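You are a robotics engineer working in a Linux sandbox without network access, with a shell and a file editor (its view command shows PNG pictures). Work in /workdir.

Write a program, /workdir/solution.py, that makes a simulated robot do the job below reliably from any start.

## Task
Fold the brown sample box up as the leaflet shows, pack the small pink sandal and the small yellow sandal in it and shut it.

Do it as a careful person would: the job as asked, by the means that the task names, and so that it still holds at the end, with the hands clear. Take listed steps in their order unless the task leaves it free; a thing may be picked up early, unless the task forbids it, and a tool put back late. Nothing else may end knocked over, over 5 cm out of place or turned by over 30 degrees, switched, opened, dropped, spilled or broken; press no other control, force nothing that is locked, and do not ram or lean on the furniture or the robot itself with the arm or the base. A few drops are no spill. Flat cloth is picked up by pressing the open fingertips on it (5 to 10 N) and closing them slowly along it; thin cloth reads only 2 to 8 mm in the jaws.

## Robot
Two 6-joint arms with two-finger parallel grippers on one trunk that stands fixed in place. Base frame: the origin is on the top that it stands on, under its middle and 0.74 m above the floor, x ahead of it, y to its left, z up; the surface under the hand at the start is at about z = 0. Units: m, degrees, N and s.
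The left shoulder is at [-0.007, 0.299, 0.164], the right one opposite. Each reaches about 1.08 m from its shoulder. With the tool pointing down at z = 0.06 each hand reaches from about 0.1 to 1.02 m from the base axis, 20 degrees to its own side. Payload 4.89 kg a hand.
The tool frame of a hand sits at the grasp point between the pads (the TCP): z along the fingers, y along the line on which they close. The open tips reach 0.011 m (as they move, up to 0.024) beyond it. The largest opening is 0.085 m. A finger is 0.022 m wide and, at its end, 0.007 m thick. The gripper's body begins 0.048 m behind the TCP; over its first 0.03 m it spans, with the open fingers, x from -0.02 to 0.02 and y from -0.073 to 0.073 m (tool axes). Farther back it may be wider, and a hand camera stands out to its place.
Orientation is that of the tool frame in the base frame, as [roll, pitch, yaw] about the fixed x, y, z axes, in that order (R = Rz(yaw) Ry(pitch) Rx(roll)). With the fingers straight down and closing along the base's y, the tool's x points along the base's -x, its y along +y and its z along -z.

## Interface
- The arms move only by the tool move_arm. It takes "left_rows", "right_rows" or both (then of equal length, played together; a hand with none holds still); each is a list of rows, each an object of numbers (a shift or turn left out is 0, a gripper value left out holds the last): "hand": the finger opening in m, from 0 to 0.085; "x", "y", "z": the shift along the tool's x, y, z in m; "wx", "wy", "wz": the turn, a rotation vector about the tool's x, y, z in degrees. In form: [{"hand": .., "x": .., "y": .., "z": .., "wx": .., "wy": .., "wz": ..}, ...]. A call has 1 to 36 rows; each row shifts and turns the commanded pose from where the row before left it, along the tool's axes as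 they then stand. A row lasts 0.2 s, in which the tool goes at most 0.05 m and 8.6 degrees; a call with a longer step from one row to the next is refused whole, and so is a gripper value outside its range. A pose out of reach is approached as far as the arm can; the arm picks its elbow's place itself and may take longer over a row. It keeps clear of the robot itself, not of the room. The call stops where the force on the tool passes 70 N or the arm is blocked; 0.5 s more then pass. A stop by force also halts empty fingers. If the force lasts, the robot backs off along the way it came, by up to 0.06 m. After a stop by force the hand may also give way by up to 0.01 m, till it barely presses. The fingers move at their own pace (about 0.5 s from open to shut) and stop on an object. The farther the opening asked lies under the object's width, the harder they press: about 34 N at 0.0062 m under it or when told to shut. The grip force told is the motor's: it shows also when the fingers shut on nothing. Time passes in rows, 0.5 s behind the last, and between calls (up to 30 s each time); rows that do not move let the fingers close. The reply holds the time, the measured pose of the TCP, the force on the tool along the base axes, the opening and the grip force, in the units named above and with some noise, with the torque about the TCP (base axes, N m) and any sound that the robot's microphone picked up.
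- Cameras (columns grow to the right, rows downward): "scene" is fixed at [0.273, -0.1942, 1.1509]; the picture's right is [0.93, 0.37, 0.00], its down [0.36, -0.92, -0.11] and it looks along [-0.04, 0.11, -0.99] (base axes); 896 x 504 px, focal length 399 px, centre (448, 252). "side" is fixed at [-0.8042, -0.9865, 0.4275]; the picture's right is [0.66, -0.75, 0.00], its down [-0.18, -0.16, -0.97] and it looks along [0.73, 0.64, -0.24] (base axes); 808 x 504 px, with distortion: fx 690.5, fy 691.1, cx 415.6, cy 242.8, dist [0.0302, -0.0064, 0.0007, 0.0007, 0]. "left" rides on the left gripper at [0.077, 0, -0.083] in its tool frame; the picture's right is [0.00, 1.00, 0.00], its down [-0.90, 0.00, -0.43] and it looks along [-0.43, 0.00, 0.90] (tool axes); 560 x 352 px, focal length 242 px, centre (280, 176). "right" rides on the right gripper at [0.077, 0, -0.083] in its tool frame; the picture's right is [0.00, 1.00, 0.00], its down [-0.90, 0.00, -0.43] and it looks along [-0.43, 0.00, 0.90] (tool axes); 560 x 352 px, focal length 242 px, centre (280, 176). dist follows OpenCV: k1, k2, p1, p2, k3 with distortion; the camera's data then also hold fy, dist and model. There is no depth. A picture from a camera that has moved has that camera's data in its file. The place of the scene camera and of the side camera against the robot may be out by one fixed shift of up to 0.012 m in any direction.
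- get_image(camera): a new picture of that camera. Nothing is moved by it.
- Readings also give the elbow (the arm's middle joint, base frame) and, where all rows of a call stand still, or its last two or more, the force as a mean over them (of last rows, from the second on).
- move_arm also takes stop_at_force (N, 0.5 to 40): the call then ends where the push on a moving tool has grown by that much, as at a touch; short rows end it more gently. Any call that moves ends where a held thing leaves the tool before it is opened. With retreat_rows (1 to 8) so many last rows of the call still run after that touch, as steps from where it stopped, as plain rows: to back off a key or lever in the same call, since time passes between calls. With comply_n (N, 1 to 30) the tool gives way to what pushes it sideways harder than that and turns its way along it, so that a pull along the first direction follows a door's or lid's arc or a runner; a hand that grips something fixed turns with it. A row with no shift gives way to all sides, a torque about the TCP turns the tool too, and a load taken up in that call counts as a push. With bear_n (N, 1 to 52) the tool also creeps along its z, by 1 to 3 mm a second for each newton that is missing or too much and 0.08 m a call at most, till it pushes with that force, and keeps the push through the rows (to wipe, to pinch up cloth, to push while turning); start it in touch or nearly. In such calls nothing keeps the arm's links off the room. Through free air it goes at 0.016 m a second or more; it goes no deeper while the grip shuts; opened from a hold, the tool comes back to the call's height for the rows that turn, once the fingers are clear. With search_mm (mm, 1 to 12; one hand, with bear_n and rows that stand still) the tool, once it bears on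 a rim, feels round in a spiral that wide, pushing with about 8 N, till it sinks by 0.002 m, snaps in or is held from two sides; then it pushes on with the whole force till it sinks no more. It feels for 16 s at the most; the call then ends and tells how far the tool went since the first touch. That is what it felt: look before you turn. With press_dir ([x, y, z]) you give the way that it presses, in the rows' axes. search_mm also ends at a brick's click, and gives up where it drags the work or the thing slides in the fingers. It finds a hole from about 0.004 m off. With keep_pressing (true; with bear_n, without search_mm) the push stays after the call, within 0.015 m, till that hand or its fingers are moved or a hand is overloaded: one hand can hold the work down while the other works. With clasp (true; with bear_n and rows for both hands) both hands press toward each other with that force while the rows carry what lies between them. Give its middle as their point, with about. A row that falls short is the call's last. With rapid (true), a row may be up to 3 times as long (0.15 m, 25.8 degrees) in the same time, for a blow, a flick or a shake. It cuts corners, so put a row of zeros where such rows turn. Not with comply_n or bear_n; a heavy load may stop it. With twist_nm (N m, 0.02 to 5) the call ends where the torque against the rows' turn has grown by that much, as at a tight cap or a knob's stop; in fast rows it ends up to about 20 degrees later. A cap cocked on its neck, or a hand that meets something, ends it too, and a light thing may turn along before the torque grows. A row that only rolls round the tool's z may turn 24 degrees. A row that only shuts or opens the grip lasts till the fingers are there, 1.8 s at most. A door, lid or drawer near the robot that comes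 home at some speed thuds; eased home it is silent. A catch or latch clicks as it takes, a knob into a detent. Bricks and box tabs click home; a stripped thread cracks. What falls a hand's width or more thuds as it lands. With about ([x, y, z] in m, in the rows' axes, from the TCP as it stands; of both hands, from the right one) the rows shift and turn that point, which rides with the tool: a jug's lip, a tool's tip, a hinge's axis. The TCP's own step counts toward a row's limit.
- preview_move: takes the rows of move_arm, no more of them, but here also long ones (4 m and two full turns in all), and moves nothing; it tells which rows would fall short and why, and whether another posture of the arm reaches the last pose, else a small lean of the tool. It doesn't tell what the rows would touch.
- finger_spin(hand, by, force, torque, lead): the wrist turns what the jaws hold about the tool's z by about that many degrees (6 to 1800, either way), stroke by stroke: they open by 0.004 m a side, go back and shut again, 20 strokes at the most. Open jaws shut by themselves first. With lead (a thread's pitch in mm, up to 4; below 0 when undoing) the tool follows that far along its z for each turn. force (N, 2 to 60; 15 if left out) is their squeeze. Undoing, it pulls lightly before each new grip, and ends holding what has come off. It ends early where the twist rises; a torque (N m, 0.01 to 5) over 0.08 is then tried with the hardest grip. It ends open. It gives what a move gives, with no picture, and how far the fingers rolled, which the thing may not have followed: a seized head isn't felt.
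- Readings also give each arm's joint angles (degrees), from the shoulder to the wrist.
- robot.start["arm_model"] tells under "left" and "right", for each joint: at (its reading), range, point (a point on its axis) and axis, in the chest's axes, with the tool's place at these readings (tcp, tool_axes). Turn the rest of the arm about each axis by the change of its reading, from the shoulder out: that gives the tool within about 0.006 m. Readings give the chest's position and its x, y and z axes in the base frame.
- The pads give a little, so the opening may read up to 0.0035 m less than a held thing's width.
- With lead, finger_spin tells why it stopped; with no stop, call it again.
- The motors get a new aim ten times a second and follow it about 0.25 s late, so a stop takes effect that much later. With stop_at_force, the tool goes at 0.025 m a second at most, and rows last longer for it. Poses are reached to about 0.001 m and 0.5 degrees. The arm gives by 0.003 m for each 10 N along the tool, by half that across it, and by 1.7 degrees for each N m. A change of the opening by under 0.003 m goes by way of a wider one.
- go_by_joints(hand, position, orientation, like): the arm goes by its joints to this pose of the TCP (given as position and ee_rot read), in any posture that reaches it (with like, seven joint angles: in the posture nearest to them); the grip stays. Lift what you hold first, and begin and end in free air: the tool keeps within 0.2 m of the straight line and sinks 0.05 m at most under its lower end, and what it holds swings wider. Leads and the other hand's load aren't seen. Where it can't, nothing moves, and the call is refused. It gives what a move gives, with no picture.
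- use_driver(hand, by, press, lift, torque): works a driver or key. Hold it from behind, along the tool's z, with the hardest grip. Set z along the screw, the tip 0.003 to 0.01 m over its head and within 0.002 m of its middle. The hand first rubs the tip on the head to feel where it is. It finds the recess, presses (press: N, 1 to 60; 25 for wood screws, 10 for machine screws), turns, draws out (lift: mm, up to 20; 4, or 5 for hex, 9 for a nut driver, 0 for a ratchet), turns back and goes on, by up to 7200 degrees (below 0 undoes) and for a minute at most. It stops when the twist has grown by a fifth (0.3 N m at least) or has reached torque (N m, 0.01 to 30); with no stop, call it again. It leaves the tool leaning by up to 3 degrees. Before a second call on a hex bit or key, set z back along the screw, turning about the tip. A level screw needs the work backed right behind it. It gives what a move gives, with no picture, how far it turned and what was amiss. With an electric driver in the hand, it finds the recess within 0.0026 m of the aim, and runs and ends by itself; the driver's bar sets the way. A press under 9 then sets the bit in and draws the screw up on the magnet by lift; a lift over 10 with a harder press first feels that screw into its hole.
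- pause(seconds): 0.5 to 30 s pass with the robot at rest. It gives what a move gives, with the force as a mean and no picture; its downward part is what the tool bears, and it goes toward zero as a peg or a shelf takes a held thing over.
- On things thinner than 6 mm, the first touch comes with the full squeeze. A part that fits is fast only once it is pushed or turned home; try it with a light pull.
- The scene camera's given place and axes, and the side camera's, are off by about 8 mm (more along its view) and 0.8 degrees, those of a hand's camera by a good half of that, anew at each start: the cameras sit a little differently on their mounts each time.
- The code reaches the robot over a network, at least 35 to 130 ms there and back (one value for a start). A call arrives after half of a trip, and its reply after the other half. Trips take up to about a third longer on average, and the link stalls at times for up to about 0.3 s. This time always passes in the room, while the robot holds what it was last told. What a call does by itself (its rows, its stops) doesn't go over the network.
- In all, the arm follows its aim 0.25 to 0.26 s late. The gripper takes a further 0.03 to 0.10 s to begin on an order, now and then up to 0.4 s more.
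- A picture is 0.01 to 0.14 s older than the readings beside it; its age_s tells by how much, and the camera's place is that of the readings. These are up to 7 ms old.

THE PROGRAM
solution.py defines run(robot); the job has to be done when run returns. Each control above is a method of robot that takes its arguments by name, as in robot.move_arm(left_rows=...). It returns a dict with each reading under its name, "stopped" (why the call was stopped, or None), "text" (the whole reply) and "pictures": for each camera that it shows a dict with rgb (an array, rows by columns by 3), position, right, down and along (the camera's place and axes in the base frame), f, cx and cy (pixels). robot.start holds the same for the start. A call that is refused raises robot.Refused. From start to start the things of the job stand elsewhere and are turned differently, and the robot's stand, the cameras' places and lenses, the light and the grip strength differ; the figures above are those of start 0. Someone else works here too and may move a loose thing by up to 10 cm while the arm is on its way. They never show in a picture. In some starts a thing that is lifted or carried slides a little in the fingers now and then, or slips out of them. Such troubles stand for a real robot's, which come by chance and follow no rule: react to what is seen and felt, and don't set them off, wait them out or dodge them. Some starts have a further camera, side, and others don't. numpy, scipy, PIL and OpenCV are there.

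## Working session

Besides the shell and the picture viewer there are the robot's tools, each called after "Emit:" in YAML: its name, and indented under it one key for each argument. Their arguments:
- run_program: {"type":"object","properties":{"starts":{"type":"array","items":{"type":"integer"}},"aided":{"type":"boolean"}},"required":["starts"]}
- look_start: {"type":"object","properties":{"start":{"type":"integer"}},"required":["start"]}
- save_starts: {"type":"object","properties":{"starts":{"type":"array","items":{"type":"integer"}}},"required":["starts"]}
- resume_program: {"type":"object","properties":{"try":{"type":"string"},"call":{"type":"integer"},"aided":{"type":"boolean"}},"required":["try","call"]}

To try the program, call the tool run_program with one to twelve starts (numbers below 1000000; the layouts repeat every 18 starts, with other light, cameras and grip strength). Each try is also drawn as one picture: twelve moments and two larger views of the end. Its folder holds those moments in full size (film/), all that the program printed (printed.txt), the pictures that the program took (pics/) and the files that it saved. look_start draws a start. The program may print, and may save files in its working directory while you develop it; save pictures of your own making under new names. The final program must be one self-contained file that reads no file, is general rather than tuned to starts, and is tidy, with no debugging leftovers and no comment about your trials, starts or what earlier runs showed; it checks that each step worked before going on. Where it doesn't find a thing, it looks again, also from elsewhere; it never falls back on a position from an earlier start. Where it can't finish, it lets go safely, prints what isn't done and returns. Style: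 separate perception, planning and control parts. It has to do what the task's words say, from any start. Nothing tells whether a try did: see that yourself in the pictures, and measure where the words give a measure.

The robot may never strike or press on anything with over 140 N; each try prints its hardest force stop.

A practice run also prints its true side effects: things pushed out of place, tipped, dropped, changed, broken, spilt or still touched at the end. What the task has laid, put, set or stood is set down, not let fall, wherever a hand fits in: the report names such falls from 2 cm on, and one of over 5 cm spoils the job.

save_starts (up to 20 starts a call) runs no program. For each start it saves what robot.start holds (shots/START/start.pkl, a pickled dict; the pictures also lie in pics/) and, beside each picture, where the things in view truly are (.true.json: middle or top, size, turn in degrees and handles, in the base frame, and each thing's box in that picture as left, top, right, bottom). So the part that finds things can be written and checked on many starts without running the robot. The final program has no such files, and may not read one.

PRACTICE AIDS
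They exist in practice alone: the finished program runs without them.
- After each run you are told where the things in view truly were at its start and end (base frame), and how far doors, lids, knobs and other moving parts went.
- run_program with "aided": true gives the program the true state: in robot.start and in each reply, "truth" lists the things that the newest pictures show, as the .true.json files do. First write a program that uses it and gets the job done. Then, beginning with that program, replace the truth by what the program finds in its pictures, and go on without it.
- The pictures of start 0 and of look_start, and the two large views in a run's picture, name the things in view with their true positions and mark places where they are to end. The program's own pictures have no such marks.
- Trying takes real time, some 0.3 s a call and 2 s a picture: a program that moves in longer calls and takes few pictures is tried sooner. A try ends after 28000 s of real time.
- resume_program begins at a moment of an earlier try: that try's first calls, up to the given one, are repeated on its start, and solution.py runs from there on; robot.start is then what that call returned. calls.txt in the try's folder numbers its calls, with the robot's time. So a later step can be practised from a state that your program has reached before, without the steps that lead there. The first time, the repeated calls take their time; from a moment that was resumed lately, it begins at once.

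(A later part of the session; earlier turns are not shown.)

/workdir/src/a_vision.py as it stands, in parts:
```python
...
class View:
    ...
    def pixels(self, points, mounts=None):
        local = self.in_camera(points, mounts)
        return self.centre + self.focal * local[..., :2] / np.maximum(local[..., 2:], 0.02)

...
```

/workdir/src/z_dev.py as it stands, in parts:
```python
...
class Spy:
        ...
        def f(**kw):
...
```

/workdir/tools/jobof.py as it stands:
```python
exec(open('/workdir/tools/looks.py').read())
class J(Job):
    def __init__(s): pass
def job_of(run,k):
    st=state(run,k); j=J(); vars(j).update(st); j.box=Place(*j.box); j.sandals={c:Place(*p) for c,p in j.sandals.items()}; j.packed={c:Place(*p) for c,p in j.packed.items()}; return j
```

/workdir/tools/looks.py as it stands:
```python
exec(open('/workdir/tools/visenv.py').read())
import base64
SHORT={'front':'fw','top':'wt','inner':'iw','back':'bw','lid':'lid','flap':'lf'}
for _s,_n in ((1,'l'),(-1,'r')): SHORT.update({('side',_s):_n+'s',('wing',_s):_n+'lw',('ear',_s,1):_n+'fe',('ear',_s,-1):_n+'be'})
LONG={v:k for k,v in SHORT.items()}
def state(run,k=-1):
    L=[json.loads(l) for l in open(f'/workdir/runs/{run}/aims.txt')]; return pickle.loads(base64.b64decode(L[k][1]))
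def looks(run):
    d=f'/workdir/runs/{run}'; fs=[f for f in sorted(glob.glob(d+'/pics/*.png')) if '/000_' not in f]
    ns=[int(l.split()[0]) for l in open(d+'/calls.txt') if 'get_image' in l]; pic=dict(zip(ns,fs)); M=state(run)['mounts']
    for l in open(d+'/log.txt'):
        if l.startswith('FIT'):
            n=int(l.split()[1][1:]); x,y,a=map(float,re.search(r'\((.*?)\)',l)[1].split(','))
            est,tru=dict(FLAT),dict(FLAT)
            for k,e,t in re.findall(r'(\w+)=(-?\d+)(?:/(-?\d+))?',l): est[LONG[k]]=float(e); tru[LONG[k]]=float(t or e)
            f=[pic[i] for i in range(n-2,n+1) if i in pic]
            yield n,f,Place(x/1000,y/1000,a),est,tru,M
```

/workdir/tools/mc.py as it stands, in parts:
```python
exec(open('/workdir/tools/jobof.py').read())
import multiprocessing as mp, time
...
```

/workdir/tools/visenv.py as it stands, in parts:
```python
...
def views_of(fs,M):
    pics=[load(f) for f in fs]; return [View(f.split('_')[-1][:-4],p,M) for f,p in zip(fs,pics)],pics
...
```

Emit:
run_program:
  starts: [6,24,42,60,78,96,114,67]
  aided: true

```text
start 6: the program ran to its end; ended at 449 s after 222 calls; force stops 1, the hardest at 70 N; side effects: work shirt was pushed out of place; picture: runs/097_start6/film.png
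truly, at the start (base frame, m): brown sample box middle [0.142, -0.188, 0.002], turned -92.0 degrees; small pink sandal middle [0.073, 0.209, 0.015], turned -63.0 degrees; brown sample box inside top [0.144, -0.188, 0.003], turned -92.0 degrees; small yellow sandal middle [0.262, 0.076, 0.015], turned -1.0 degrees; box leaflet middle [0.627, -0.326, 0.133], turned -95.0 degrees; grey t-shirt middle [0.43, -0.019, 0.048]; brown sample box right lid wing middle [0.368, -0.315, 0.003], turned to -0.0 degrees (shut 90.0, open 0.0); brown sample box lid flap middle [0.474, -0.198, 0.005], turned to -0.0 degrees (shut 90.0, open 0.0); brown sample box left lid wing middle [0.376, -0.075, 0.003], turned to 0.0 degrees (shut 90.0, open 0.0); brown sample box lid middle [0.368, -0.195, 0.003], turned to 0.3 degrees (shut 90.0, open 0.0); jewel stud middle [0.438, 0.234, 0.022], turned 0.0 degrees; brown sample box right back ear middle [0.25, -0.322, 0.002], turned to 0.0 degrees (shut 90.0, open 0.0); folded teal t-shirt middle [0.467, -0.724, 0.029], turned -89.0 degrees; low glitter strap middle [0.524, 0.302, 0.025], turned 0.0 degrees; tall silver strap middle [0.47, 0.302, 0.034], turned 0.0 degrees; folded teal t-shirt middle [0.484, -0.719, 0.009], turned -91.0 degrees
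truly, at the end (base frame, m): brown sample box middle [0.034, -0.383, 0.002], turned -95.0 degrees; small pink sandal middle [0.073, 0.209, 0.015], turned -63.0 degrees; brown sample box inside top [0.036, -0.383, 0.003], turned -95.0 degrees; small yellow sandal middle [0.058, 0.12, 0.015], turned -180.0 degrees; bent shank middle [0.257, 0.212, 0.035], turned 0.0 degrees; right footbed middle [0.311, 0.294, 0.033], turned 0.0 degrees; right slotted sole middle [0.311, 0.405, 0.033], turned 0.0 degrees; grey t-shirt middle [0.39, -0.084, 0.039]; brown sample box right front ear middle [-0.088, -0.504, 0.002], turned to 0.1 degrees (shut 90.0, open 0.0); tall silver strap middle [0.47, 0.302, 0.034], turned 0.0 degrees; brown sample box right side middle [0.024, -0.513, 0.002], turned to 0.3 degrees (shut 90.0, open 0.0); brown sample box inner wall middle [-0.145, -0.369, 0.002], turned to 0.1 degrees (shut 90.0, open 0.0)
truly, parts that move: brown sample box right lid wing turns from 90 (shut) to 0 (open) degrees: -0 at the start, -0 to 0.6 on the way, 0.6 at the end; brown sample box lid flap turns from 90 (shut) to 0 (open) degrees: -0 at the start, -0 to 2.9 on the way, 0.9 at the end; brown sample box left lid wing turns from 90 (shut) to 0 (open) degrees: 0 at the start, 0 to 3 on the way, 1.4 at the end; brown sample box lid turns from 90 (shut) to 0 (open) degrees: 0.3 at the start, 0 to 0.3 on the way, 0 at the end; brown sample box right back ear turns from 90 (shut) to 0 (open) degrees: 0 at the start, 0 to 0.4 on the way, 0.3 at the end; brown sample box front wall turns from 90 (shut) to 0 (open) degrees: -0 at the start, -0 to -0 on the way, -0 at the end; brown sample box left side turns from 90 (shut) to 0 (open) degrees: -0 at the start, -0 to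 0.1 on the way, 0.1 at the end; brown sample box left front ear turns from 90 (shut) to 0 (open) degrees: -0 at the start, -0 to 0.2 on the way, 0.2 at the end
Trouble with the step 'fold the left side up': no room to slide the blank
Trouble with the step 'fold the left side up': no room to slide the blank
Trouble with the step 'fold the left side up': no room to slide the blank
Trouble with the step 'fold the left side up': no room to slide the blank
Trouble with the step 'fold the left side up': no room to slide the blank
Trouble with the step 'fold the left side up': no room to slide the blank
Trouble with the step 'fold the left side up': no room to slide the blank
Trouble with the step 'fold the left side up': no room to slide the blank

start 24: the program ran to its end; ended at 329 s after 156 calls; force stops 1, the hardest at 70 N; side effects: none; picture: runs/097_start24/film.png
truly, at the start (base frame, m): brown sample box middle [0.142, -0.188, 0.002], turned -92.0 degrees; small pink sandal middle [0.073, 0.209, 0.015], turned -63.0 degrees; brown sample box inside top [0.144, -0.188, 0.003], turned -92.0 degrees; small yellow sandal middle [0.262, 0.076, 0.015], turned -1.0 degrees; grey t-shirt middle [0.43, -0.019, 0.048]; brown sample box left lid wing middle [0.376, -0.075, 0.003], turned to 0.0 degrees (shut 90.0, open 0.0); jewel stud middle [0.438, 0.234, 0.022], turned 0.0 degrees; box leaflet middle [0.627, -0.326, 0.133], turned -95.0 degrees; brown sample box lid flap middle [0.474, -0.198, 0.005], turned to -0.0 degrees (shut 90.0, open 0.0); low glitter strap middle [0.524, 0.302, 0.025], turned 0.0 degrees; tall silver strap middle [0.47, 0.302, 0.034], turned 0.0 degrees; folded teal t-shirt middle [0.467, -0.724, 0.029],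 turned -89.0 degrees; folded teal t-shirt middle [0.484, -0.719, 0.009], turned -91.0 degrees; brown sample box lid middle [0.368, -0.195, 0.003], turned to 0.3 degrees (shut 90.0, open 0.0); brown sample box left back ear middle [0.259, -0.061, 0.002], turned to -0.0 degrees (shut 90.0, open 0.0); bent shank middle [0.257, 0.212, 0.035], turned 0.0 degrees
truly, at the end (base frame, m): brown sample box middle [0.122, -0.329, 0.002], turned -96.0 degrees; small pink sandal middle [0.073, 0.209, 0.015], turned -63.0 degrees; brown sample box inside top [0.124, -0.329, 0.003], turned -96.0 degrees; small yellow sandal middle [0.059, 0.121, 0.015], turned -178.0 degrees; bent shank middle [0.257, 0.212, 0.035], turned 0.0 degrees; right footbed middle [0.311, 0.294, 0.033], turned 0.0 degrees; jewel stud middle [0.438, 0.234, 0.022], turned 0.0 degrees; right slotted sole middle [0.311, 0.405, 0.033], turned 0.0 degrees; grey t-shirt middle [0.422, -0.042, 0.043]; tall silver strap middle [0.47, 0.302, 0.034], turned 0.0 degrees; brown sample box left side middle [0.135, -0.199, 0.002], turned to 0.1 degrees (shut 90.0, open 0.0); brown sample box left front ear middle [0.023, -0.188, 0.002], turned to 0.0 degrees (shut 90.0, open 0.0); brown sample box left back ear middle [0.247, -0.21, 0.002], turned to 0.2 degrees (shut 90.0, open 0.0)
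truly, parts that move: brown sample box left lid wing turns from 90 (shut) to 0 (open) degrees: 0 at the start, 0 to 2.2 on the way, 1.4 at the end; brown sample box lid flap turns from 90 (shut) to 0 (open) degrees: -0 at the start, -0 to 2.2 on the way, 0.8 at the end; brown sample box lid turns from 90 (shut) to 0 (open) degrees: 0.3 at the start, 0 to 2.1 on the way, 0 at the end; brown sample box left back ear turns from 90 (shut) to 0 (open) degrees: -0 at the start, -0 to 0.2 on the way, 0.2 at the end; brown sample box front wall turns from 90 (shut) to 0 (open) degrees: -0 at the start, -0 to -0 on the way, -0 at the end; brown sample box wall top turns from 90 (shut) to 0 (open) degrees: 0 at the start, 0 to 0 on the way, 0 at the end; brown sample box left side turns from 90 (shut) to 0 (open) degrees: -0 at the start, -0 to 0.1 on the way, 0.1 at the end; brown sample box right side turns from 90 (shut) to 0 (open) degrees: -0 at the start, -0 to 0.3 on the way, 0.3 at the end
Trouble with the step 'fold the left side up': no room to work on the box
Trouble with the step 'fold the left side up': no room to work on the box
Trouble with the step 'fold the left side up': no room to work on the box
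Trouble with the step 'fold the left side up': no room to work on the box
Trouble with the step 'fold the left side up': no room to work on the box
Trouble with the step 'fold the left side up': no room to work on the box
Trouble with the step 'fold the left side up': no room to work on the box
Trouble with the step 'fold the left side up': no room to work on the box

start 42: the program ran to its end; ended at 319 s after 164 calls; force stops 0; side effects: none; picture: runs/097_start42/film.png
truly, at the start (base frame, m): brown sample box middle [0.142, -0.188, 0.002], turned -92.0 degrees; small pink sandal middle [0.073, 0.209, 0.015], turned -63.0 degrees; brown sample box inside top [0.144, -0.188, 0.003], turned -92.0 degrees; small yellow sandal middle [0.262, 0.076, 0.015], turned -1.0 degrees; box leaflet middle [0.627, -0.326, 0.133], turned -95.0 degrees; grey t-shirt middle [0.43, -0.019, 0.048]; folded teal t-shirt middle [0.467, -0.724, 0.029], turned -89.0 degrees; brown sample box right lid wing middle [0.368, -0.315, 0.003], turned to -0.0 degrees (shut 90.0, open 0.0); folded teal t-shirt middle [0.484, -0.719, 0.009], turned -91.0 degrees; brown sample box left lid wing middle [0.376, -0.075, 0.003], turned to 0.0 degrees (shut 90.0, open 0.0); brown sample box lid flap middle [0.474, -0.198, 0.005], turned to -0.0 degrees (shut 90.0, open 0.0); jewel stud middle [0.438, 0.234, 0.022], turned 0.0 degrees; brown sample box lid middle [0.368, -0.195, 0.003], turned to 0.3 degrees (shut 90.0, open 0.0); low glitter strap middle [0.524, 0.302, 0.025], turned 0.0 degrees; tall silver strap middle [0.47, 0.302, 0.034], turned 0.0 degrees; brown sample box right back ear middle [0.25, -0.322, 0.002], turned to 0.0 degrees (shut 90.0, open 0.0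)
truly, at the end (base frame, m): brown sample box middle [0.203, -0.137, 0.002], turned -152.0 degrees; small pink sandal middle [0.073, 0.209, 0.015], turned -63.0 degrees; brown sample box inside top [0.204, -0.138, 0.003], turned -152.0 degrees; small yellow sandal middle [0.058, 0.12, 0.015], turned -179.0 degrees; brown sample box left front ear middle [0.26, 0.015, 0.029], turned to -38.2 degrees (shut 90.0, open 0.0); brown sample box right front ear middle [0.045, -0.102, 0.029], turned to -39.5 degrees (shut 90.0, open 0.0); brown sample box left side middle [0.294, -0.087, 0.031], turned to 85.3 degrees (shut 90.0, open 0.0); brown sample box right side middle [0.112, -0.186, 0.031], turned to 86.6 degrees (shut 90.0, open 0.0); brown sample box front wall middle [0.148, -0.035, 0.002], turned to 0.1 degrees (shut 90.0, open 0.0); brown sample box wall top middle [0.132, -0.006, 0.002], turned to 0.1 degrees (shut 90.0, open 0.0); brown sample box inner wall middle [0.117, 0.022, 0.002], turned to 0.1 degrees (shut 90.0, open 0.0); brown sample box right back ear middle [0.146, -0.288, 0.029], turned to -39.5 degrees (shut 90.0, open 0.0); grey t-shirt middle [0.429, -0.034, 0.043]; brown sample box left back ear middle [0.361, -0.172, 0.029], turned to -38.2 degrees (shut 90.0, open 0.0); brown sample box back wall middle [0.258, -0.239, 0.002], turned to -0.0 degrees (shut 90.0, open 0.0); bent shank middle [0.257, 0.212, 0.035], turned 0.0 degrees
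truly, parts that move: brown sample box right lid wing turns from 90 (shut) to 0 (open) degrees: -0 at the start, -0 to 1.3 on the way, 1.2 at the end; brown sample box left lid wing turns from 90 (shut) to 0 (open) degrees: 0 at the start, 0 to 3.3 on the way, 1.3 at the end; brown sample box lid flap turns from 90 (shut) to 0 (open) degrees: -0 at the start, -0 to 3.6 on the way, 1 at the end; brown sample box lid turns from 90 (shut) to 0 (open) degrees: 0.3 at the start, -0.3 to 0.3 on the way, -0 at the end; brown sample box right back ear turns from 90 (shut) to 0 (open) degrees: 0 at the start, -78.9 to 0.5 on the way, -39.5 at the end; brown sample box front wall turns from 90 (shut) to 0 (open) degrees: -0 at the start, -0 to 0.4 on the way, 0.1 at the end; brown sample box left side turns from 90 (shut) to 0 (open) degrees: -0 at the start, -0 to 161.4 on the way, 85.3 at the end; brown sample box wall top turns from 90 (shut) to 0 (open) degrees: 0 at the start, 0 to 0.1 on the way, 0.1 at the end

start 60: the program ran to its end; ended at 350 s after 172 calls; force stops 0; side effects: none; picture: runs/097_start60/film.png
truly, at the start (base frame, m): brown sample box middle [0.142, -0.188, 0.002], turned -92.0 degrees; small pink sandal middle [0.073, 0.209, 0.015], turned -63.0 degrees; brown sample box inside top [0.144, -0.188, 0.003], turned -92.0 degrees; small yellow sandal middle [0.262, 0.076, 0.015], turned -1.0 degrees; grey t-shirt middle [0.43, -0.019, 0.048]; jewel stud middle [0.438, 0.234, 0.022], turned 0.0 degrees; box leaflet middle [0.627, -0.326, 0.133], turned -95.0 degrees; folded teal t-shirt middle [0.467, -0.724, 0.029], turned -89.0 degrees; low glitter strap middle [0.524, 0.302, 0.025], turned 0.0 degrees; tall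 silver strap middle [0.47, 0.302, 0.034], turned 0.0 degrees; brown sample box left lid wing middle [0.376, -0.075, 0.003], turned to 0.0 degrees (shut 90.0, open 0.0); folded teal t-shirt middle [0.484, -0.719, 0.009], turned -91.0 degrees; brown sample box lid flap middle [0.474, -0.198, 0.005], turned to -0.0 degrees (shut 90.0, open 0.0); brown sample box right lid wing middle [0.368, -0.315, 0.003], turned to -0.0 degrees (shut 90.0, open 0.0); padded heel pin middle [0.498, 0.386, 0.033], turned 0.0 degrees; bent shank middle [0.257, 0.212, 0.035], turned 0.0 degrees
truly, at the end (base frame, m): brown sample box middle [0.121, -0.32, 0.002], turned -95.0 degrees; small pink sandal middle [0.073, 0.209, 0.015], turned -63.0 degrees; brown sample box inside top [0.123, -0.32, 0.003], turned -95.0 degrees; small yellow sandal middle [0.057, 0.119, 0.015], turned 179.0 degrees; bent shank middle [0.257, 0.212, 0.035], turned 0.0 degrees; right footbed middle [0.311, 0.294, 0.033], turned 0.0 degrees; jewel stud middle [0.438, 0.234, 0.022], turned 0.0 degrees; right slotted sole middle [0.311, 0.405, 0.033], turned 0.0 degrees; grey t-shirt middle [0.422, -0.045, 0.042]; tall silver strap middle [0.47, 0.302, 0.034], turned 0.0 degrees; brown sample box left side middle [0.134, -0.19, 0.002], turned to 0.1 degrees (shut 90.0, open 0.0); brown sample box left front ear middle [0.022, -0.18, 0.002], turned to 0.0 degrees (shut 90.0, open 0.0); brown sample box left back ear middle [0.246, -0.201, 0.002], turned to 0.2 degrees (shut 90.0, open 0.0)
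truly, parts that move: brown sample box left lid wing turns from 90 (shut) to 0 (open) degrees: 0 at the start, 0 to 3.1 on the way, 1.4 at the end; brown sample box lid flap turns from 90 (shut) to 0 (open) degrees: -0 at the start, -0 to 3.4 on the way, 1 at the end; brown sample box right lid wing turns from 90 (shut) to 0 (open) degrees: -0 at the start, -0 to 0.8 on the way, 0.8 at the end; brown sample box front wall turns from 90 (shut) to 0 (open) degrees: -0 at the start, -0 to -0 on the way, -0 at the end; brown sample box left side turns from 90 (shut) to 0 (open) degrees: -0 at the start, -0 to 0.1 on the way, 0.1 at the end; brown sample box back wall turns from 90 (shut) to 0 (open) degrees: 0.5 at the start, -0.1 to 0.5 on the way, 0 at the end; brown sample box wall top turns from 90 (shut) to 0 (open) degrees: 0 at the start, 0 to 0 on the way, 0 at the end; brown sample box left front ear turns from 90 (shut) to 0 (open) degrees: -0 at the start, -0 to -0 on the way, 0 at the end
Trouble with the step 'pull the blank clear': the jaws missed the yellow sandal or lost it
Trouble with the step 'fold the left side up': no room to work on the box
Trouble with the step 'fold the left side up': no room to work on the box
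Trouble with the step 'fold the left side up': no room to work on the box
Trouble with the step 'fold the left side up': no room to work on the box
Trouble with the step 'fold the left side up': no room to work on the box
Trouble with the step 'fold the left side up': no room to work on the box
Trouble with the step 'fold the left side up': no room to work on the box
Trouble with the step 'fold the left side up': no room to work on the box

start 78: the program ran to its end; ended at 348 s after 154 calls; force stops 1, the hardest at 70 N; side effects: none; picture: runs/097_start78/film.png
truly, at the start (base frame, m): brown sample box middle [0.142, -0.188, 0.002], turned -92.0 degrees; small pink sandal middle [0.073, 0.209, 0.015], turned -63.0 degrees; brown sample box inside top [0.144, -0.188, 0.003], turned -92.0 degrees; small yellow sandal middle [0.262, 0.076, 0.015], turned -1.0 degrees; box leaflet middle [0.627, -0.326, 0.133], turned -95.0 degrees; brown sample box right lid wing middle [0.368, -0.315, 0.003], turned to -0.0 degrees (shut 90.0, open 0.0); grey t-shirt middle [0.43, -0.019, 0.048]; low glitter strap middle [0.524, 0.302, 0.025], turned 0.0 degrees; brown sample box lid flap middle [0.474, -0.198, 0.005], turned to -0.0 degrees (shut 90.0, open 0.0); brown sample box right back ear middle [0.25, -0.322, 0.002], turned to 0.0 degrees (shut 90.0, open 0.0); jewel stud middle [0.438, 0.234, 0.022], turned 0.0 degrees; brown sample box lid middle [0.368, -0.195, 0.003], turned to 0.3 degrees (shut 90.0, open 0.0); tall silver strap middle [0.47, 0.302, 0.034], turned 0.0 degrees; brown sample box left lid wing middle [0.376, -0.075, 0.003], turned to 0.0 degrees (shut 90.0, open 0.0); brown sample box back wall middle [0.258, -0.191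, 0.002], turned to 0.5 degrees (shut 90.0, open 0.0); padded heel pin middle [0.498, 0.386, 0.033], turned 0.0 degrees
truly, at the end (base frame, m): brown sample box middle [0.067, -0.294, 0.002], turned -94.0 degrees; small pink sandal middle [0.073, 0.209, 0.015], turned -63.0 degrees; brown sample box inside top [0.069, -0.294, 0.003], turned -94.0 degrees; small yellow sandal middle [0.06, 0.119, 0.015], turned 180.0 degrees; bent shank middle [0.257, 0.212, 0.035], turned 0.0 degrees; right footbed middle [0.311, 0.294, 0.033], turned 0.0 degrees; jewel stud middle [0.438, 0.234, 0.022], turned 0.0 degrees; grey t-shirt middle [0.421, -0.034, 0.044]; right slotted sole middle [0.311, 0.405, 0.033], turned 0.0 degrees; brown sample box left back ear middle [0.188, -0.171, 0.002], turned to 0.1 degrees (shut 90.0, open 0.0); brown sample box left side middle [0.075, -0.164, 0.002], turned to 0.1 degrees (shut 90.0, open 0.0); tall silver strap middle [0.47, 0.302, 0.034], turned 0.0 degrees; brown sample box left front ear middle [-0.037, -0.157, 0.002], turned to 0.1 degrees (shut 90.0, open 0.0); brown sample box left lid wing middle [0.304, -0.189, 0.002], turned to 1.3 degrees (shut 90.0, open 0.0); brown sample box right front ear middle [-0.053, -0.418, 0.002], turned to 0.1 degrees (shut 90.0, open 0.0)
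truly, parts that move: brown sample box right lid wing turns from 90 (shut) to 0 (open) degrees: -0 at the start, -0 to 0.8 on the way, 0.8 at the end; brown sample box lid flap turns from 90 (shut) to 0 (open) degrees: -0 at the start, -0 to 1.8 on the way, 1 at the end; brown sample box right back ear turns from 90 (shut) to 0 (open) degrees: 0 at the start, 0 to 0.3 on the way, 0.2 at the end; brown sample box lid turns from 90 (shut) to 0 (open) degrees: 0.3 at the start, 0 to 0.7 on the way, 0 at the end; brown sample box left lid wing turns from 90 (shut) to 0 (open) degrees: 0 at the start, 0 to 2.7 on the way, 1.3 at the end; brown sample box back wall turns from 90 (shut) to 0 (open) degrees: 0.5 at the start, -0.1 to 0.5 on the way, -0 at the end; brown sample box front wall turns from 90 (shut) to 0 (open) degrees: -0 at the start, -0 to -0 on the way, -0 at the end; brown sample box left side turns from 90 (shut) to 0 (open) degrees: -0 at the start, -0 to 0.1 on the way, 0.1 at the end
Trouble with the step 'fold the left side up': no room to work on the box
Trouble with the step 'fold the left side up': no room to work on the box
Trouble with the step 'fold the left side up': no room to work on the box
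Trouble with the step 'fold the left side up': no room to work on the box
Trouble with the step 'fold the left side up': no room to work on the box
Trouble with the step 'fold the left side up': no room to work on the box
Trouble with the step 'fold the left side up': no room to work on the box
Trouble with the step 'fold the left side up': no room to work on the box

start 96: the program ran to its end; ended at 299 s after 164 calls; force stops 0; side effects: none; picture: runs/097_start96/film.png
truly, at the start (base frame, m): brown sample box middle [0.142, -0.188, 0.002], turned -92.0 degrees; small pink sandal middle [0.073, 0.209, 0.015], turned -63.0 degrees; brown sample box inside top [0.144, -0.188, 0.003], turned -92.0 degrees; small yellow sandal middle [0.262, 0.076, 0.015], turned -1.0 degrees; box leaflet middle [0.627, -0.326, 0.133], turned -95.0 degrees; grey t-shirt middle [0.43, -0.019, 0.048]; brown sample box right lid wing middle [0.368, -0.315, 0.003], turned to -0.0 degrees (shut 90.0, open 0.0); brown sample box lid flap middle [0.474, -0.198, 0.005], turned to -0.0 degrees (shut 90.0, open 0.0); brown sample box lid middle [0.368, -0.195, 0.003], turned to 0.3 degrees (shut 90.0, open 0.0); brown sample box left lid wing middle [0.376, -0.075, 0.003], turned to 0.0 degrees (shut 90.0, open 0.0); jewel stud middle [0.438, 0.234, 0.022], turned 0.0 degrees; brown sample box right back ear middle [0.25, -0.322, 0.002], turned to 0.0 degrees (shut 90.0, open 0.0); low glitter strap middle [0.524, 0.302, 0.025], turned 0.0 degrees; tall silver strap middle [0.47, 0.302, 0.034], turned 0.0 degrees; brown sample box back wall middle [0.258, -0.191, 0.002], turned to 0.5 degrees (shut 90.0, open 0.0); folded teal t-shirt middle [0.467, -0.724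, 0.029], turned -89.0 degrees
truly, at the end (base frame, m): brown sample box middle [0.202, -0.137, 0.002], turned -151.0 degrees; small pink sandal middle [0.073, 0.209, 0.015], turned -63.0 degrees; brown sample box inside top [0.202, -0.138, 0.003], turned -151.0 degrees; small yellow sandal middle [0.057, 0.119, 0.015], turned -180.0 degrees; brown sample box left front ear middle [0.257, 0.015, 0.029], turned to -38.4 degrees (shut 90.0, open 0.0); brown sample box right front ear middle [0.044, -0.103, 0.029], turned to -39.3 degrees (shut 90.0, open 0.0); brown sample box left side middle [0.293, -0.087, 0.031], turned to 85.2 degrees (shut 90.0, open 0.0); brown sample box right side middle [0.111, -0.187, 0.031], turned to 86.4 degrees (shut 90.0, open 0.0); brown sample box front wall middle [0.146, -0.035, 0.002], turned to 0.1 degrees (shut 90.0, open 0.0); brown sample box wall top middle [0.13, -0.007, 0.002], turned to 0.0 degrees (shut 90.0, open 0.0); brown sample box inner wall middle [0.115, 0.021, 0.002], turned to 0.0 degrees (shut 90.0, open 0.0); brown sample box right back ear middle [0.146, -0.288, 0.029], turned to -39.3 degrees (shut 90.0, open 0.0); brown sample box left back ear middle [0.36, -0.171, 0.029], turned to -38.4 degrees (shut 90.0, open 0.0); grey t-shirt middle [0.429, -0.031, 0.044]; brown sample box back wall middle [0.257, -0.238, 0.002], turned to -0.0 degrees (shut 90.0, open 0.0); bent shank middle [0.257, 0.212, 0.035], turned 0.0 degrees
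truly, parts that move: brown sample box right lid wing turns from 90 (shut) to 0 (open) degrees: -0 at the start, -0 to 0.7 on the way, 0.7 at the end; brown sample box lid flap turns from 90 (shut) to 0 (open) degrees: -0 at the start, -0 to 3.6 on the way, 1 at the end; brown sample box lid turns from 90 (shut) to 0 (open) degrees: 0.3 at the start, -0.3 to 0.3 on the way, -0.3 at the end; brown sample box left lid wing turns from 90 (shut) to 0 (open) degrees: 0 at the start, 0 to 3.4 on the way, 1.3 at the end; brown sample box right back ear turns from 90 (shut) to 0 (open) degrees: 0 at the start, -78.9 to 0.4 on the way, -39.3 at the end; brown sample box back wall turns from 90 (shut) to 0 (open) degrees: 0.5 at the start, -0.1 to 0.5 on the way, -0 at the end; brown sample box front wall turns from 90 (shut) to 0 (open) degrees: -0 at the start, -0 to 0.2 on the way, 0.1 at the end; brown sample box left side turns from 90 (shut) to 0 (open) degrees: -0 at the start, -0 to 161.5 on the way, 85.2 at the end

start 114: the program ran to its end; ended at 295 s after 126 calls; force stops 0; side effects: none; picture: runs/097_start114/film.png
truly, at the start (base frame, m): brown sample box middle [0.142, -0.188, 0.002], turned -92.0 degrees; small pink sandal middle [0.073, 0.209, 0.015], turned -63.0 degrees; brown sample box inside top [0.144, -0.188, 0.003], turned -92.0 degrees; small yellow sandal middle [0.262, 0.076, 0.015], turned -1.0 degrees; grey t-shirt middle [0.43, -0.019, 0.048]; brown sample box left lid wing middle [0.376, -0.075, 0.003], turned to 0.0 degrees (shut 90.0, open 0.0); box leaflet middle [0.627, -0.326, 0.133], turned -95.0 degrees; brown sample box lid flap middle [0.474, -0.198, 0.005], turned to -0.0 degrees (shut 90.0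, open 0.0); brown sample box lid middle [0.368, -0.195, 0.003], turned to 0.3 degrees (shut 90.0, open 0.0); brown sample box right lid wing middle [0.368, -0.315, 0.003], turned to -0.0 degrees (shut 90.0, open 0.0); brown sample box left back ear middle [0.259, -0.061, 0.002], turned to -0.0 degrees (shut 90.0, open 0.0); jewel stud middle [0.438, 0.234, 0.022], turned 0.0 degrees; bent shank middle [0.257, 0.212, 0.035], turned 0.0 degrees; brown sample box back wall middle [0.258, -0.191, 0.002], turned to 0.5 degrees (shut 90.0, open 0.0); brown sample box right back ear middle [0.25, -0.322, 0.002], turned to 0.0 degrees (shut 90.0, open 0.0); tall silver strap middle [0.47, 0.302, 0.034], turned 0.0 degrees
truly, at the end (base frame, m): brown sample box middle [0.106, -0.314, 0.002], turned -94.0 degrees; small pink sandal middle [0.073, 0.209, 0.015], turned -63.0 degrees; brown sample box inside top [0.107, -0.314, 0.003], turned -94.0 degrees; small yellow sandal middle [0.059, 0.118, 0.015], turned -180.0 degrees; brown sample box left side middle [0.115, -0.183, 0.002], turned to 0.1 degrees (shut 90.0, open 0.0); brown sample box left back ear middle [0.227, -0.191, 0.002], turned to 0.4 degrees (shut 90.0, open 0.0); brown sample box back wall middle [0.221, -0.322, 0.002], turned to -0.1 degrees (shut 90.0, open 0.0); brown sample box left front ear middle [0.002, -0.176, 0.002], turned to 0.0 degrees (shut 90.0, open 0.0); brown sample box left lid wing middle [0.343, -0.21, 0.002], turned to 1.4 degrees (shut 90.0, open 0.0); brown sample box front wall middle [-0.01, -0.306, 0.002], turned to 0.0 degrees (shut 90.0, open 0.0); brown sample box lid middle [0.331, -0.329, 0.002], turned to 0.0 degrees (shut 90.0, open 0.0); brown sample box wall top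 middle [-0.042, -0.304, 0.002], turned to -0.0 degrees (shut 90.0, open 0.0); brown sample box right side middle [0.097, -0.444, 0.002], turned to 0.3 degrees (shut 90.0, open 0.0); brown sample box right back ear middle [0.209, -0.452, 0.002], turned to 0.4 degrees (shut 90.0, open 0.0); brown sample box inner wall middle [-0.074, -0.302, 0.002], turned to -0.0 degrees (shut 90.0, open 0.0); brown sample box right lid wing middle [0.327, -0.449, 0.002], turned to 1.2 degrees (shut 90.0, open 0.0)
truly, parts that move: brown sample box left lid wing turns from 90 (shut) to 0 (open) degrees: 0 at the start, 0 to 3.3 on the way, 1.4 at the end; brown sample box lid flap turns from 90 (shut) to 0 (open) degrees: -0 at the start, -0 to 1 on the way, 0.9 at the end; brown sample box lid turns from 90 (shut) to 0 (open) degrees: 0.3 at the start, 0 to 0.5 on the way, 0 at the end; brown sample box right lid wing turns from 90 (shut) to 0 (open) degrees: -0 at the start, -0 to 1.2 on the way, 1.2 at the end; brown sample box left back ear turns from 90 (shut) to 0 (open) degrees: -0 at the start, -0 to 0.4 on the way, 0.4 at the end; brown sample box back wall turns from 90 (shut) to 0 (open) degrees: 0.5 at the start, -0.1 to 0.5 on the way, -0.1 at the end; brown sample box right back ear turns from 90 (shut) to 0 (open) degrees: 0 at the start, 0 to 0.4 on the way, 0.4 at the end; brown sample box front wall turns from 90 (shut) to 0 (open) degrees: -0 at the start, -0 to -0 on the way, 0 at the end
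Trouble with the step 'fold the left side up': no room to work on the box
Trouble with the step 'fold the left side up': no room to work on the box
Trouble with the step 'fold the left side up': no room to work on the box
Trouble with the step 'fold the left side up': no room to work on the box
Trouble with the step 'fold the left side up': no room to work on the box
Trouble with the step 'fold the left side up': no room to work on the box
Trouble with the step 'fold the left side up': no room to work on the box
Trouble with the step 'fold the left side up': no room to work on the box

start 67: the program ran to its end; ended at 284 s after 142 calls; force stops 0; side effects: none; picture: runs/097_start67/film.png
truly, at the start (base frame, m): brown sample box middle [0.231, -0.195, 0.002], turned -179.0 degrees; small pink sandal middle [0.104, 0.17, 0.015], turned -73.0 degrees; brown sample box inside top [0.231, -0.197, 0.004], turned -179.0 degrees; small yellow sandal middle [0.133, 0.05, 0.015], turned 0.0 degrees; grey t-shirt middle [0.43, -0.019, 0.048]; brown sample box left lid wing middle [0.354, -0.424, 0.002], turned to -0.0 degrees (shut 90.0, open 0.0); brown sample box left front ear middle [0.36, -0.081, 0.003], turned to 0.4 degrees (shut 90.0, open 0.0); brown sample box left side middle [0.362, -0.194, 0.002], turned to 0.0 degrees (shut 90.0, open 0.0); box leaflet middle [0.627, -0.297, 0.133], turned -85.0 degrees; folded teal t-shirt middle [0.467, -0.724, 0.029], turned -89.0 degrees; brown sample box left back ear middle [0.363, -0.306, 0.002], turned to 0.2 degrees (shut 90.0, open 0.0); brown sample box lid flap middle [0.235, -0.528, 0.002], turned to -0.0 degrees (shut 90.0, open 0.0); folded teal t-shirt middle [0.484, -0.719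, 0.009], turned -91.0 degrees; brown sample box lid middle [0.234, -0.422, 0.002], turned to 0.1 degrees (shut 90.0, open 0.0); brown sample box wall top middle [0.229, -0.047, 0.003], turned to 0.1 degrees (shut 90.0, open 0.0); brown sample box inner wall middle [0.229, -0.015, 0.003], turned to 0.0 degrees (shut 90.0, open 0.0)
truly, at the end (base frame, m): brown sample box middle [0.202, -0.134, 0.002], turned -151.0 degrees; small pink sandal middle [0.104, 0.17, 0.015], turned -73.0 degrees; brown sample box inside top [0.203, -0.136, 0.003], turned -151.0 degrees; small yellow sandal middle [0.226, 0.141, 0.015], turned -179.0 degrees; brown sample box left front ear middle [0.258, 0.017, 0.029], turned to -38.8 degrees (shut 90.0, open 0.0); brown sample box right front ear middle [0.044, -0.1, 0.029], turned to -39.6 degrees (shut 90.0, open 0.0); brown sample box front wall middle [0.146, -0.033, 0.002], turned to 0.1 degrees (shut 90.0, open 0.0); brown sample box wall top middle [0.131, -0.004, 0.002], turned to 0.0 degrees (shut 90.0, open 0.0); brown sample box right side middle [0.111, -0.184, 0.031], turned to 86.7 degrees (shut 90.0, open 0.0); brown sample box left side middle [0.293, -0.084, 0.031], turned to 85.5 degrees (shut 90.0, open 0.0); brown sample box inner wall middle [0.115, 0.024, 0.002], turned to 0.0 degrees (shut 90.0, open 0.0); brown sample box right back ear middle [0.146, -0.286, 0.029], turned to -39.6 degrees (shut 90.0, open 0.0); grey t-shirt middle [0.43, -0.019, 0.047]; brown sample box left back ear middle [0.36, -0.169, 0.029], turned to -38.8 degrees (shut 90.0, open 0.0); brown sample box back wall middle [0.257, -0.236, 0.002], turned to -0.0 degrees (shut 90.0, open 0.0); right footbed middle [0.311, 0.294, 0.033],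 turned 0.0 degrees
truly, parts that move: brown sample box left lid wing turns from 90 (shut) to 0 (open) degrees: -0 at the start, -0 to -0 on the way, 0 at the end; brown sample box left front ear turns from 90 (shut) to 0 (open) degrees: 0.4 at the start, -78.8 to 2 on the way, -38.8 at the end; brown sample box left side turns from 90 (shut) to 0 (open) degrees: 0 at the start, 0 to 161.8 on the way, 85.5 at the end; brown sample box left back ear turns from 90 (shut) to 0 (open) degrees: 0.2 at the start, -78.9 to 0.2 on the way, -38.8 at the end; brown sample box lid flap turns from 90 (shut) to 0 (open) degrees: -0 at the start, -0 to -0 on the way, 0 at the end; brown sample box lid turns from 90 (shut) to 0 (open) degrees: 0.1 at the start, -0 to 0.2 on the way, -0 at the end; brown sample box wall top turns from 90 (shut) to 0 (open) degrees: 0.1 at the start, 0 to 0.1 on the way, 0 at the end; brown sample box inner wall turns from 90 (shut) to 0 (open) degrees: 0 at the start, 0 to 0 on the way, 0 at the end
```

```bash
cd /workdir && for s in 6 24 42 60 78 96 114; do echo == $s; grep "DRAG\|CORNERS\|limit" runs/097_start$s/log.txt | uniq | sed "s/{'name': 'grey t-shirt', //; s/, 'top_z.*//; s/0\.//g" | cut -c1-170 | head -12; done; cat > tools/top.py <<'E'
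exec(open('/workdir/tools/jobof.py').read())
def top(f,M,j=None,S=800):
    v,p=views_of([f],M); xs=np.arange(0.6,0.1,-1/S); ys=np.arange(0.15,-0.35,-1/S)
    P=np.stack([*np.meshgrid(xs,ys,indexing='ij'),np.zeros((len(xs),len(ys)))],-1)
    im=cv2.remap(np.ascontiguousarray(p[0]['rgb'][...,::-1]),v[0].pixels(P).astype('f'),None,1)
    px=lambda q:(int((0.15-q[1])*S),int((0.6-q[0])*S))
    if j:
        for h in j.heaps: cv2.circle(im,px(h[0]),int(h[2]*S),(0,0,255),1)
    cv2.putText(im,f.split('start')[1].replace('/pics',''),(5,20),0,0.6,(0,255,255),2)
    return im
E
cat > /tmp/t.py <<'E'
exec(open('/workdir/tools/top.py').read())
ims=[]
for s in (6,24,42,60,78,96,114):
    run='097_start%d'%s; j=job_of(run,-1); fs=sorted(glob.glob('/workdir/runs/%s/pics/*.png'%run))
    k=[i for i in range(5,len(fs)) if [f.split('_')[-1][0] for f in fs[i-5:i+1]]==list('lllsls')]
    if s==6: ims.append(top(fs[k[0]],j.mounts,job_of(run,1)))
    for i in k[1:][:3]: ims.append(top(fs[i],j.mounts,j if i==k[-1] else None))
while len(ims)%5: ims.append(ims[0]*0)
cv2.imwrite('/workdir/v/a.png',np.vstack([np.hstack(ims[i:i+5]) for i in range(0,len(ims),5)]))
E
python /tmp/t.py
```

```text
== 6
DRAG (142,-188,88.1) -> (156,-267,88.1) overlap [083 013]
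 #43 drag l 26 [ -35 -239   27] F [1 0 2] w2 [-22 -10] -2  lf=2 shirt=430,-22 SLOW45 stopped in row 9 (left hand): the force on the tool passed its limit at 70 N (the rea
CORNERS 'centre': [43, -022, 046], 'corners': [[31, -014, 015], [487, -151, 001], [541, 015, 002], [35, 108, 019]]
DRAG (149,-210,85.9) -> (125,-276,85.9) overlap [ 064 -   ]
CORNERS 'centre': [417, -047, 043], 'corners': [[335, -111, 027], [447, -196, 002], [526, -003, 002], [352, 107, 02]]
DRAG (124,-279,85.8) -> (94,-331,85.8) overlap [ 05 -  ]
CORNERS 'centre': [402, -072, 04], 'corners': [[317, -115, 013], [421, -222, 006], [517, -053, 002], [367, 103, 02]]
DRAG (99,-325,85.7) -> (61,-358,85.7) overlap [ 03 -  ]
CORNERS 'centre': [389, -085, 039], 'corners': [[307, -181, 03], [372, -239, 003], [507, -084, 002], [378, 097, 02]]
DRAG (64,-355,85.8) -> (33,-380,85.8) overlap [ 023 -   ]
CORNERS 'centre': [39, -084, 039], 'corners': [[308, -18, 029], [373, -237, 002], [507, -084, 002], [378, 097, 02]]
DRAG (33,-384,85.5) -> (-42,-359,85.5) overlap [- -]
== 24
DRAG (142,-187,88.2) -> (124,-286,88.2) overlap [ 091 -   ]
 #43 drag l 31 [  15 -176   28] F [1 0 4] w0 [-23   3] -1  lf=2 lid=2 llw=1 rlw=1 SLOW53 stopped in row 9 (left hand): the force on the tool passed its limit at 70 N (the
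CORNERS 'centre': [43, -021, 046], 'corners': [[31, -013, 014], [478, -146, 012], [541, 015, 002], [35, 108, 018]]
DRAG (137,-210,86.8) -> (125,-279,86.8) overlap [ 055 -   ]
CORNERS 'centre': [422, -042, 043], 'corners': [[346, -111, 029], [463, -18, 006], [531, -003, 002], [351, 108, 019]]
DRAG (130,-281,86.4) -> (123,-321,86.4) overlap [ 03 -  ]
CORNERS 'centre': [422, -042, 043], 'corners': [[346, -11, 028], [463, -179, 007], [531, -003, 002], [351, 108, 019]]
== 42
DRAG (142,-186,88.3) -> (142,-276,88.3) overlap [ 086 -   ]
CORNERS 'centre': [429, -035, 043], 'corners': [[335, -072, 032], [495, -173, 006], [537, 009, 004], [35, 108, 019]]
DRAG (146,-266,84.6) -> (126,-301,84.6) overlap [ 033 -   ]
CORNERS 'centre': [429, -035, 043], 'corners': [[335, -072, 032], [495, -173, 006], [537, 009, 004], [35, 108, 019]]
DRAG (124,-307,83.3) -> (124,-282,83.3) overlap [- -]
CORNERS 'centre': [429, -035, 043], 'corners': [[335, -072, 032], [495, -173, 006], [537, 009, 004], [35, 108, 019]]
== 60
DRAG (141,-188,88.0) -> (141,-278,88.0) overlap [088 006]
CORNERS 'centre': [426, -039, 043], 'corners': [[331, -071, 031], [475, -179, 002], [532, 006, 002], [35, 108, 019]]
DRAG (146,-268,84.9) -> (126,-303,84.9) overlap [ 03 -  ]
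CORNERS 'centre': [422, -045, 042], 'corners': [[333, -083, 025], [463, -189, 002], [527, 006, 002], [352, 108, 02]]
DRAG (124,-311,84.7) -> (121,-320,84.7) overlap [ 009 -   ]
CORNERS 'centre': [422, -045, 042], 'corners': [[333, -083, 025], [463, -189, 002], [527, 006, 002], [352, 108, 02]]
== 78
DRAG (142,-188,88.1) -> (97,-266,88.1) overlap [ 081 -   ]
 #43 drag l 29 [  38 -174   27] F [ 0 -1  2] w2 [-10   7] 0  shirt=428,-20  stopped in row 5 (left hand): the force on the tool passed its limit at 70 N (the readings are
CORNERS 'centre': [429, -02, 047], 'corners': [[309, -011, 013], [482, -139, 001], [536, 027, 004], [35, 108, 018]]
DRAG (134,-198,87.8) -> (89,-252,87.8) overlap [ 069 -   ]
CORNERS 'centre': [423, -032, 045], 'corners': [[309, -012, 012], [44, -177, 008], [536, 005, 004], [351, 108, 019]]
DRAG (90,-254,87.7) -> (70,-289,87.7) overlap [ 03 -  ]
CORNERS 'centre': [421, -034, 044], 'corners': [[308, -012, 012], [44, -179, 008], [535, -001, 004], [351, 108, 019]]
== 96
DRAG (143,-188,87.9) -> (143,-268,87.9) overlap [083 003]
CORNERS 'centre': [429, -032, 044], 'corners': [[329, -06, 035], [488, -169, 002], [537, 015, 004], [35, 108, 019]]
DRAG (149,-258,84.1) -> (123,-289,84.1) overlap [ 036 -   ]
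CORNERS 'centre': [429, -031, 044], 'corners': [[329, -06, 035], [488, -169, 002], [537, 015, 004], [35, 108, 019]]
DRAG (119,-295,83.1) -> (119,-270,83.1) overlap [-     004]
CORNERS 'centre': [429, -031, 044], 'corners': [[329, -06, 035], [488, -169, 002], [537, 015, 004], [35, 108, 019]]
== 114
DRAG (141,-187,88.1) -> (124,-286,88.1) overlap [ 084 -   ]
CORNERS 'centre': [42, -044, 042], 'corners': [[339, -109, 029], [457, -186, 009], [526, 001, 002], [352, 108, 02]]
DRAG (125,-286,85.9) -> (106,-309,85.9) overlap [ 028 -   ]
CORNERS 'centre': [416, -047, 042], 'corners': [[333, -108, 027], [446, -191, 009], [526, -007, 002], [353, 108, 02]]
```

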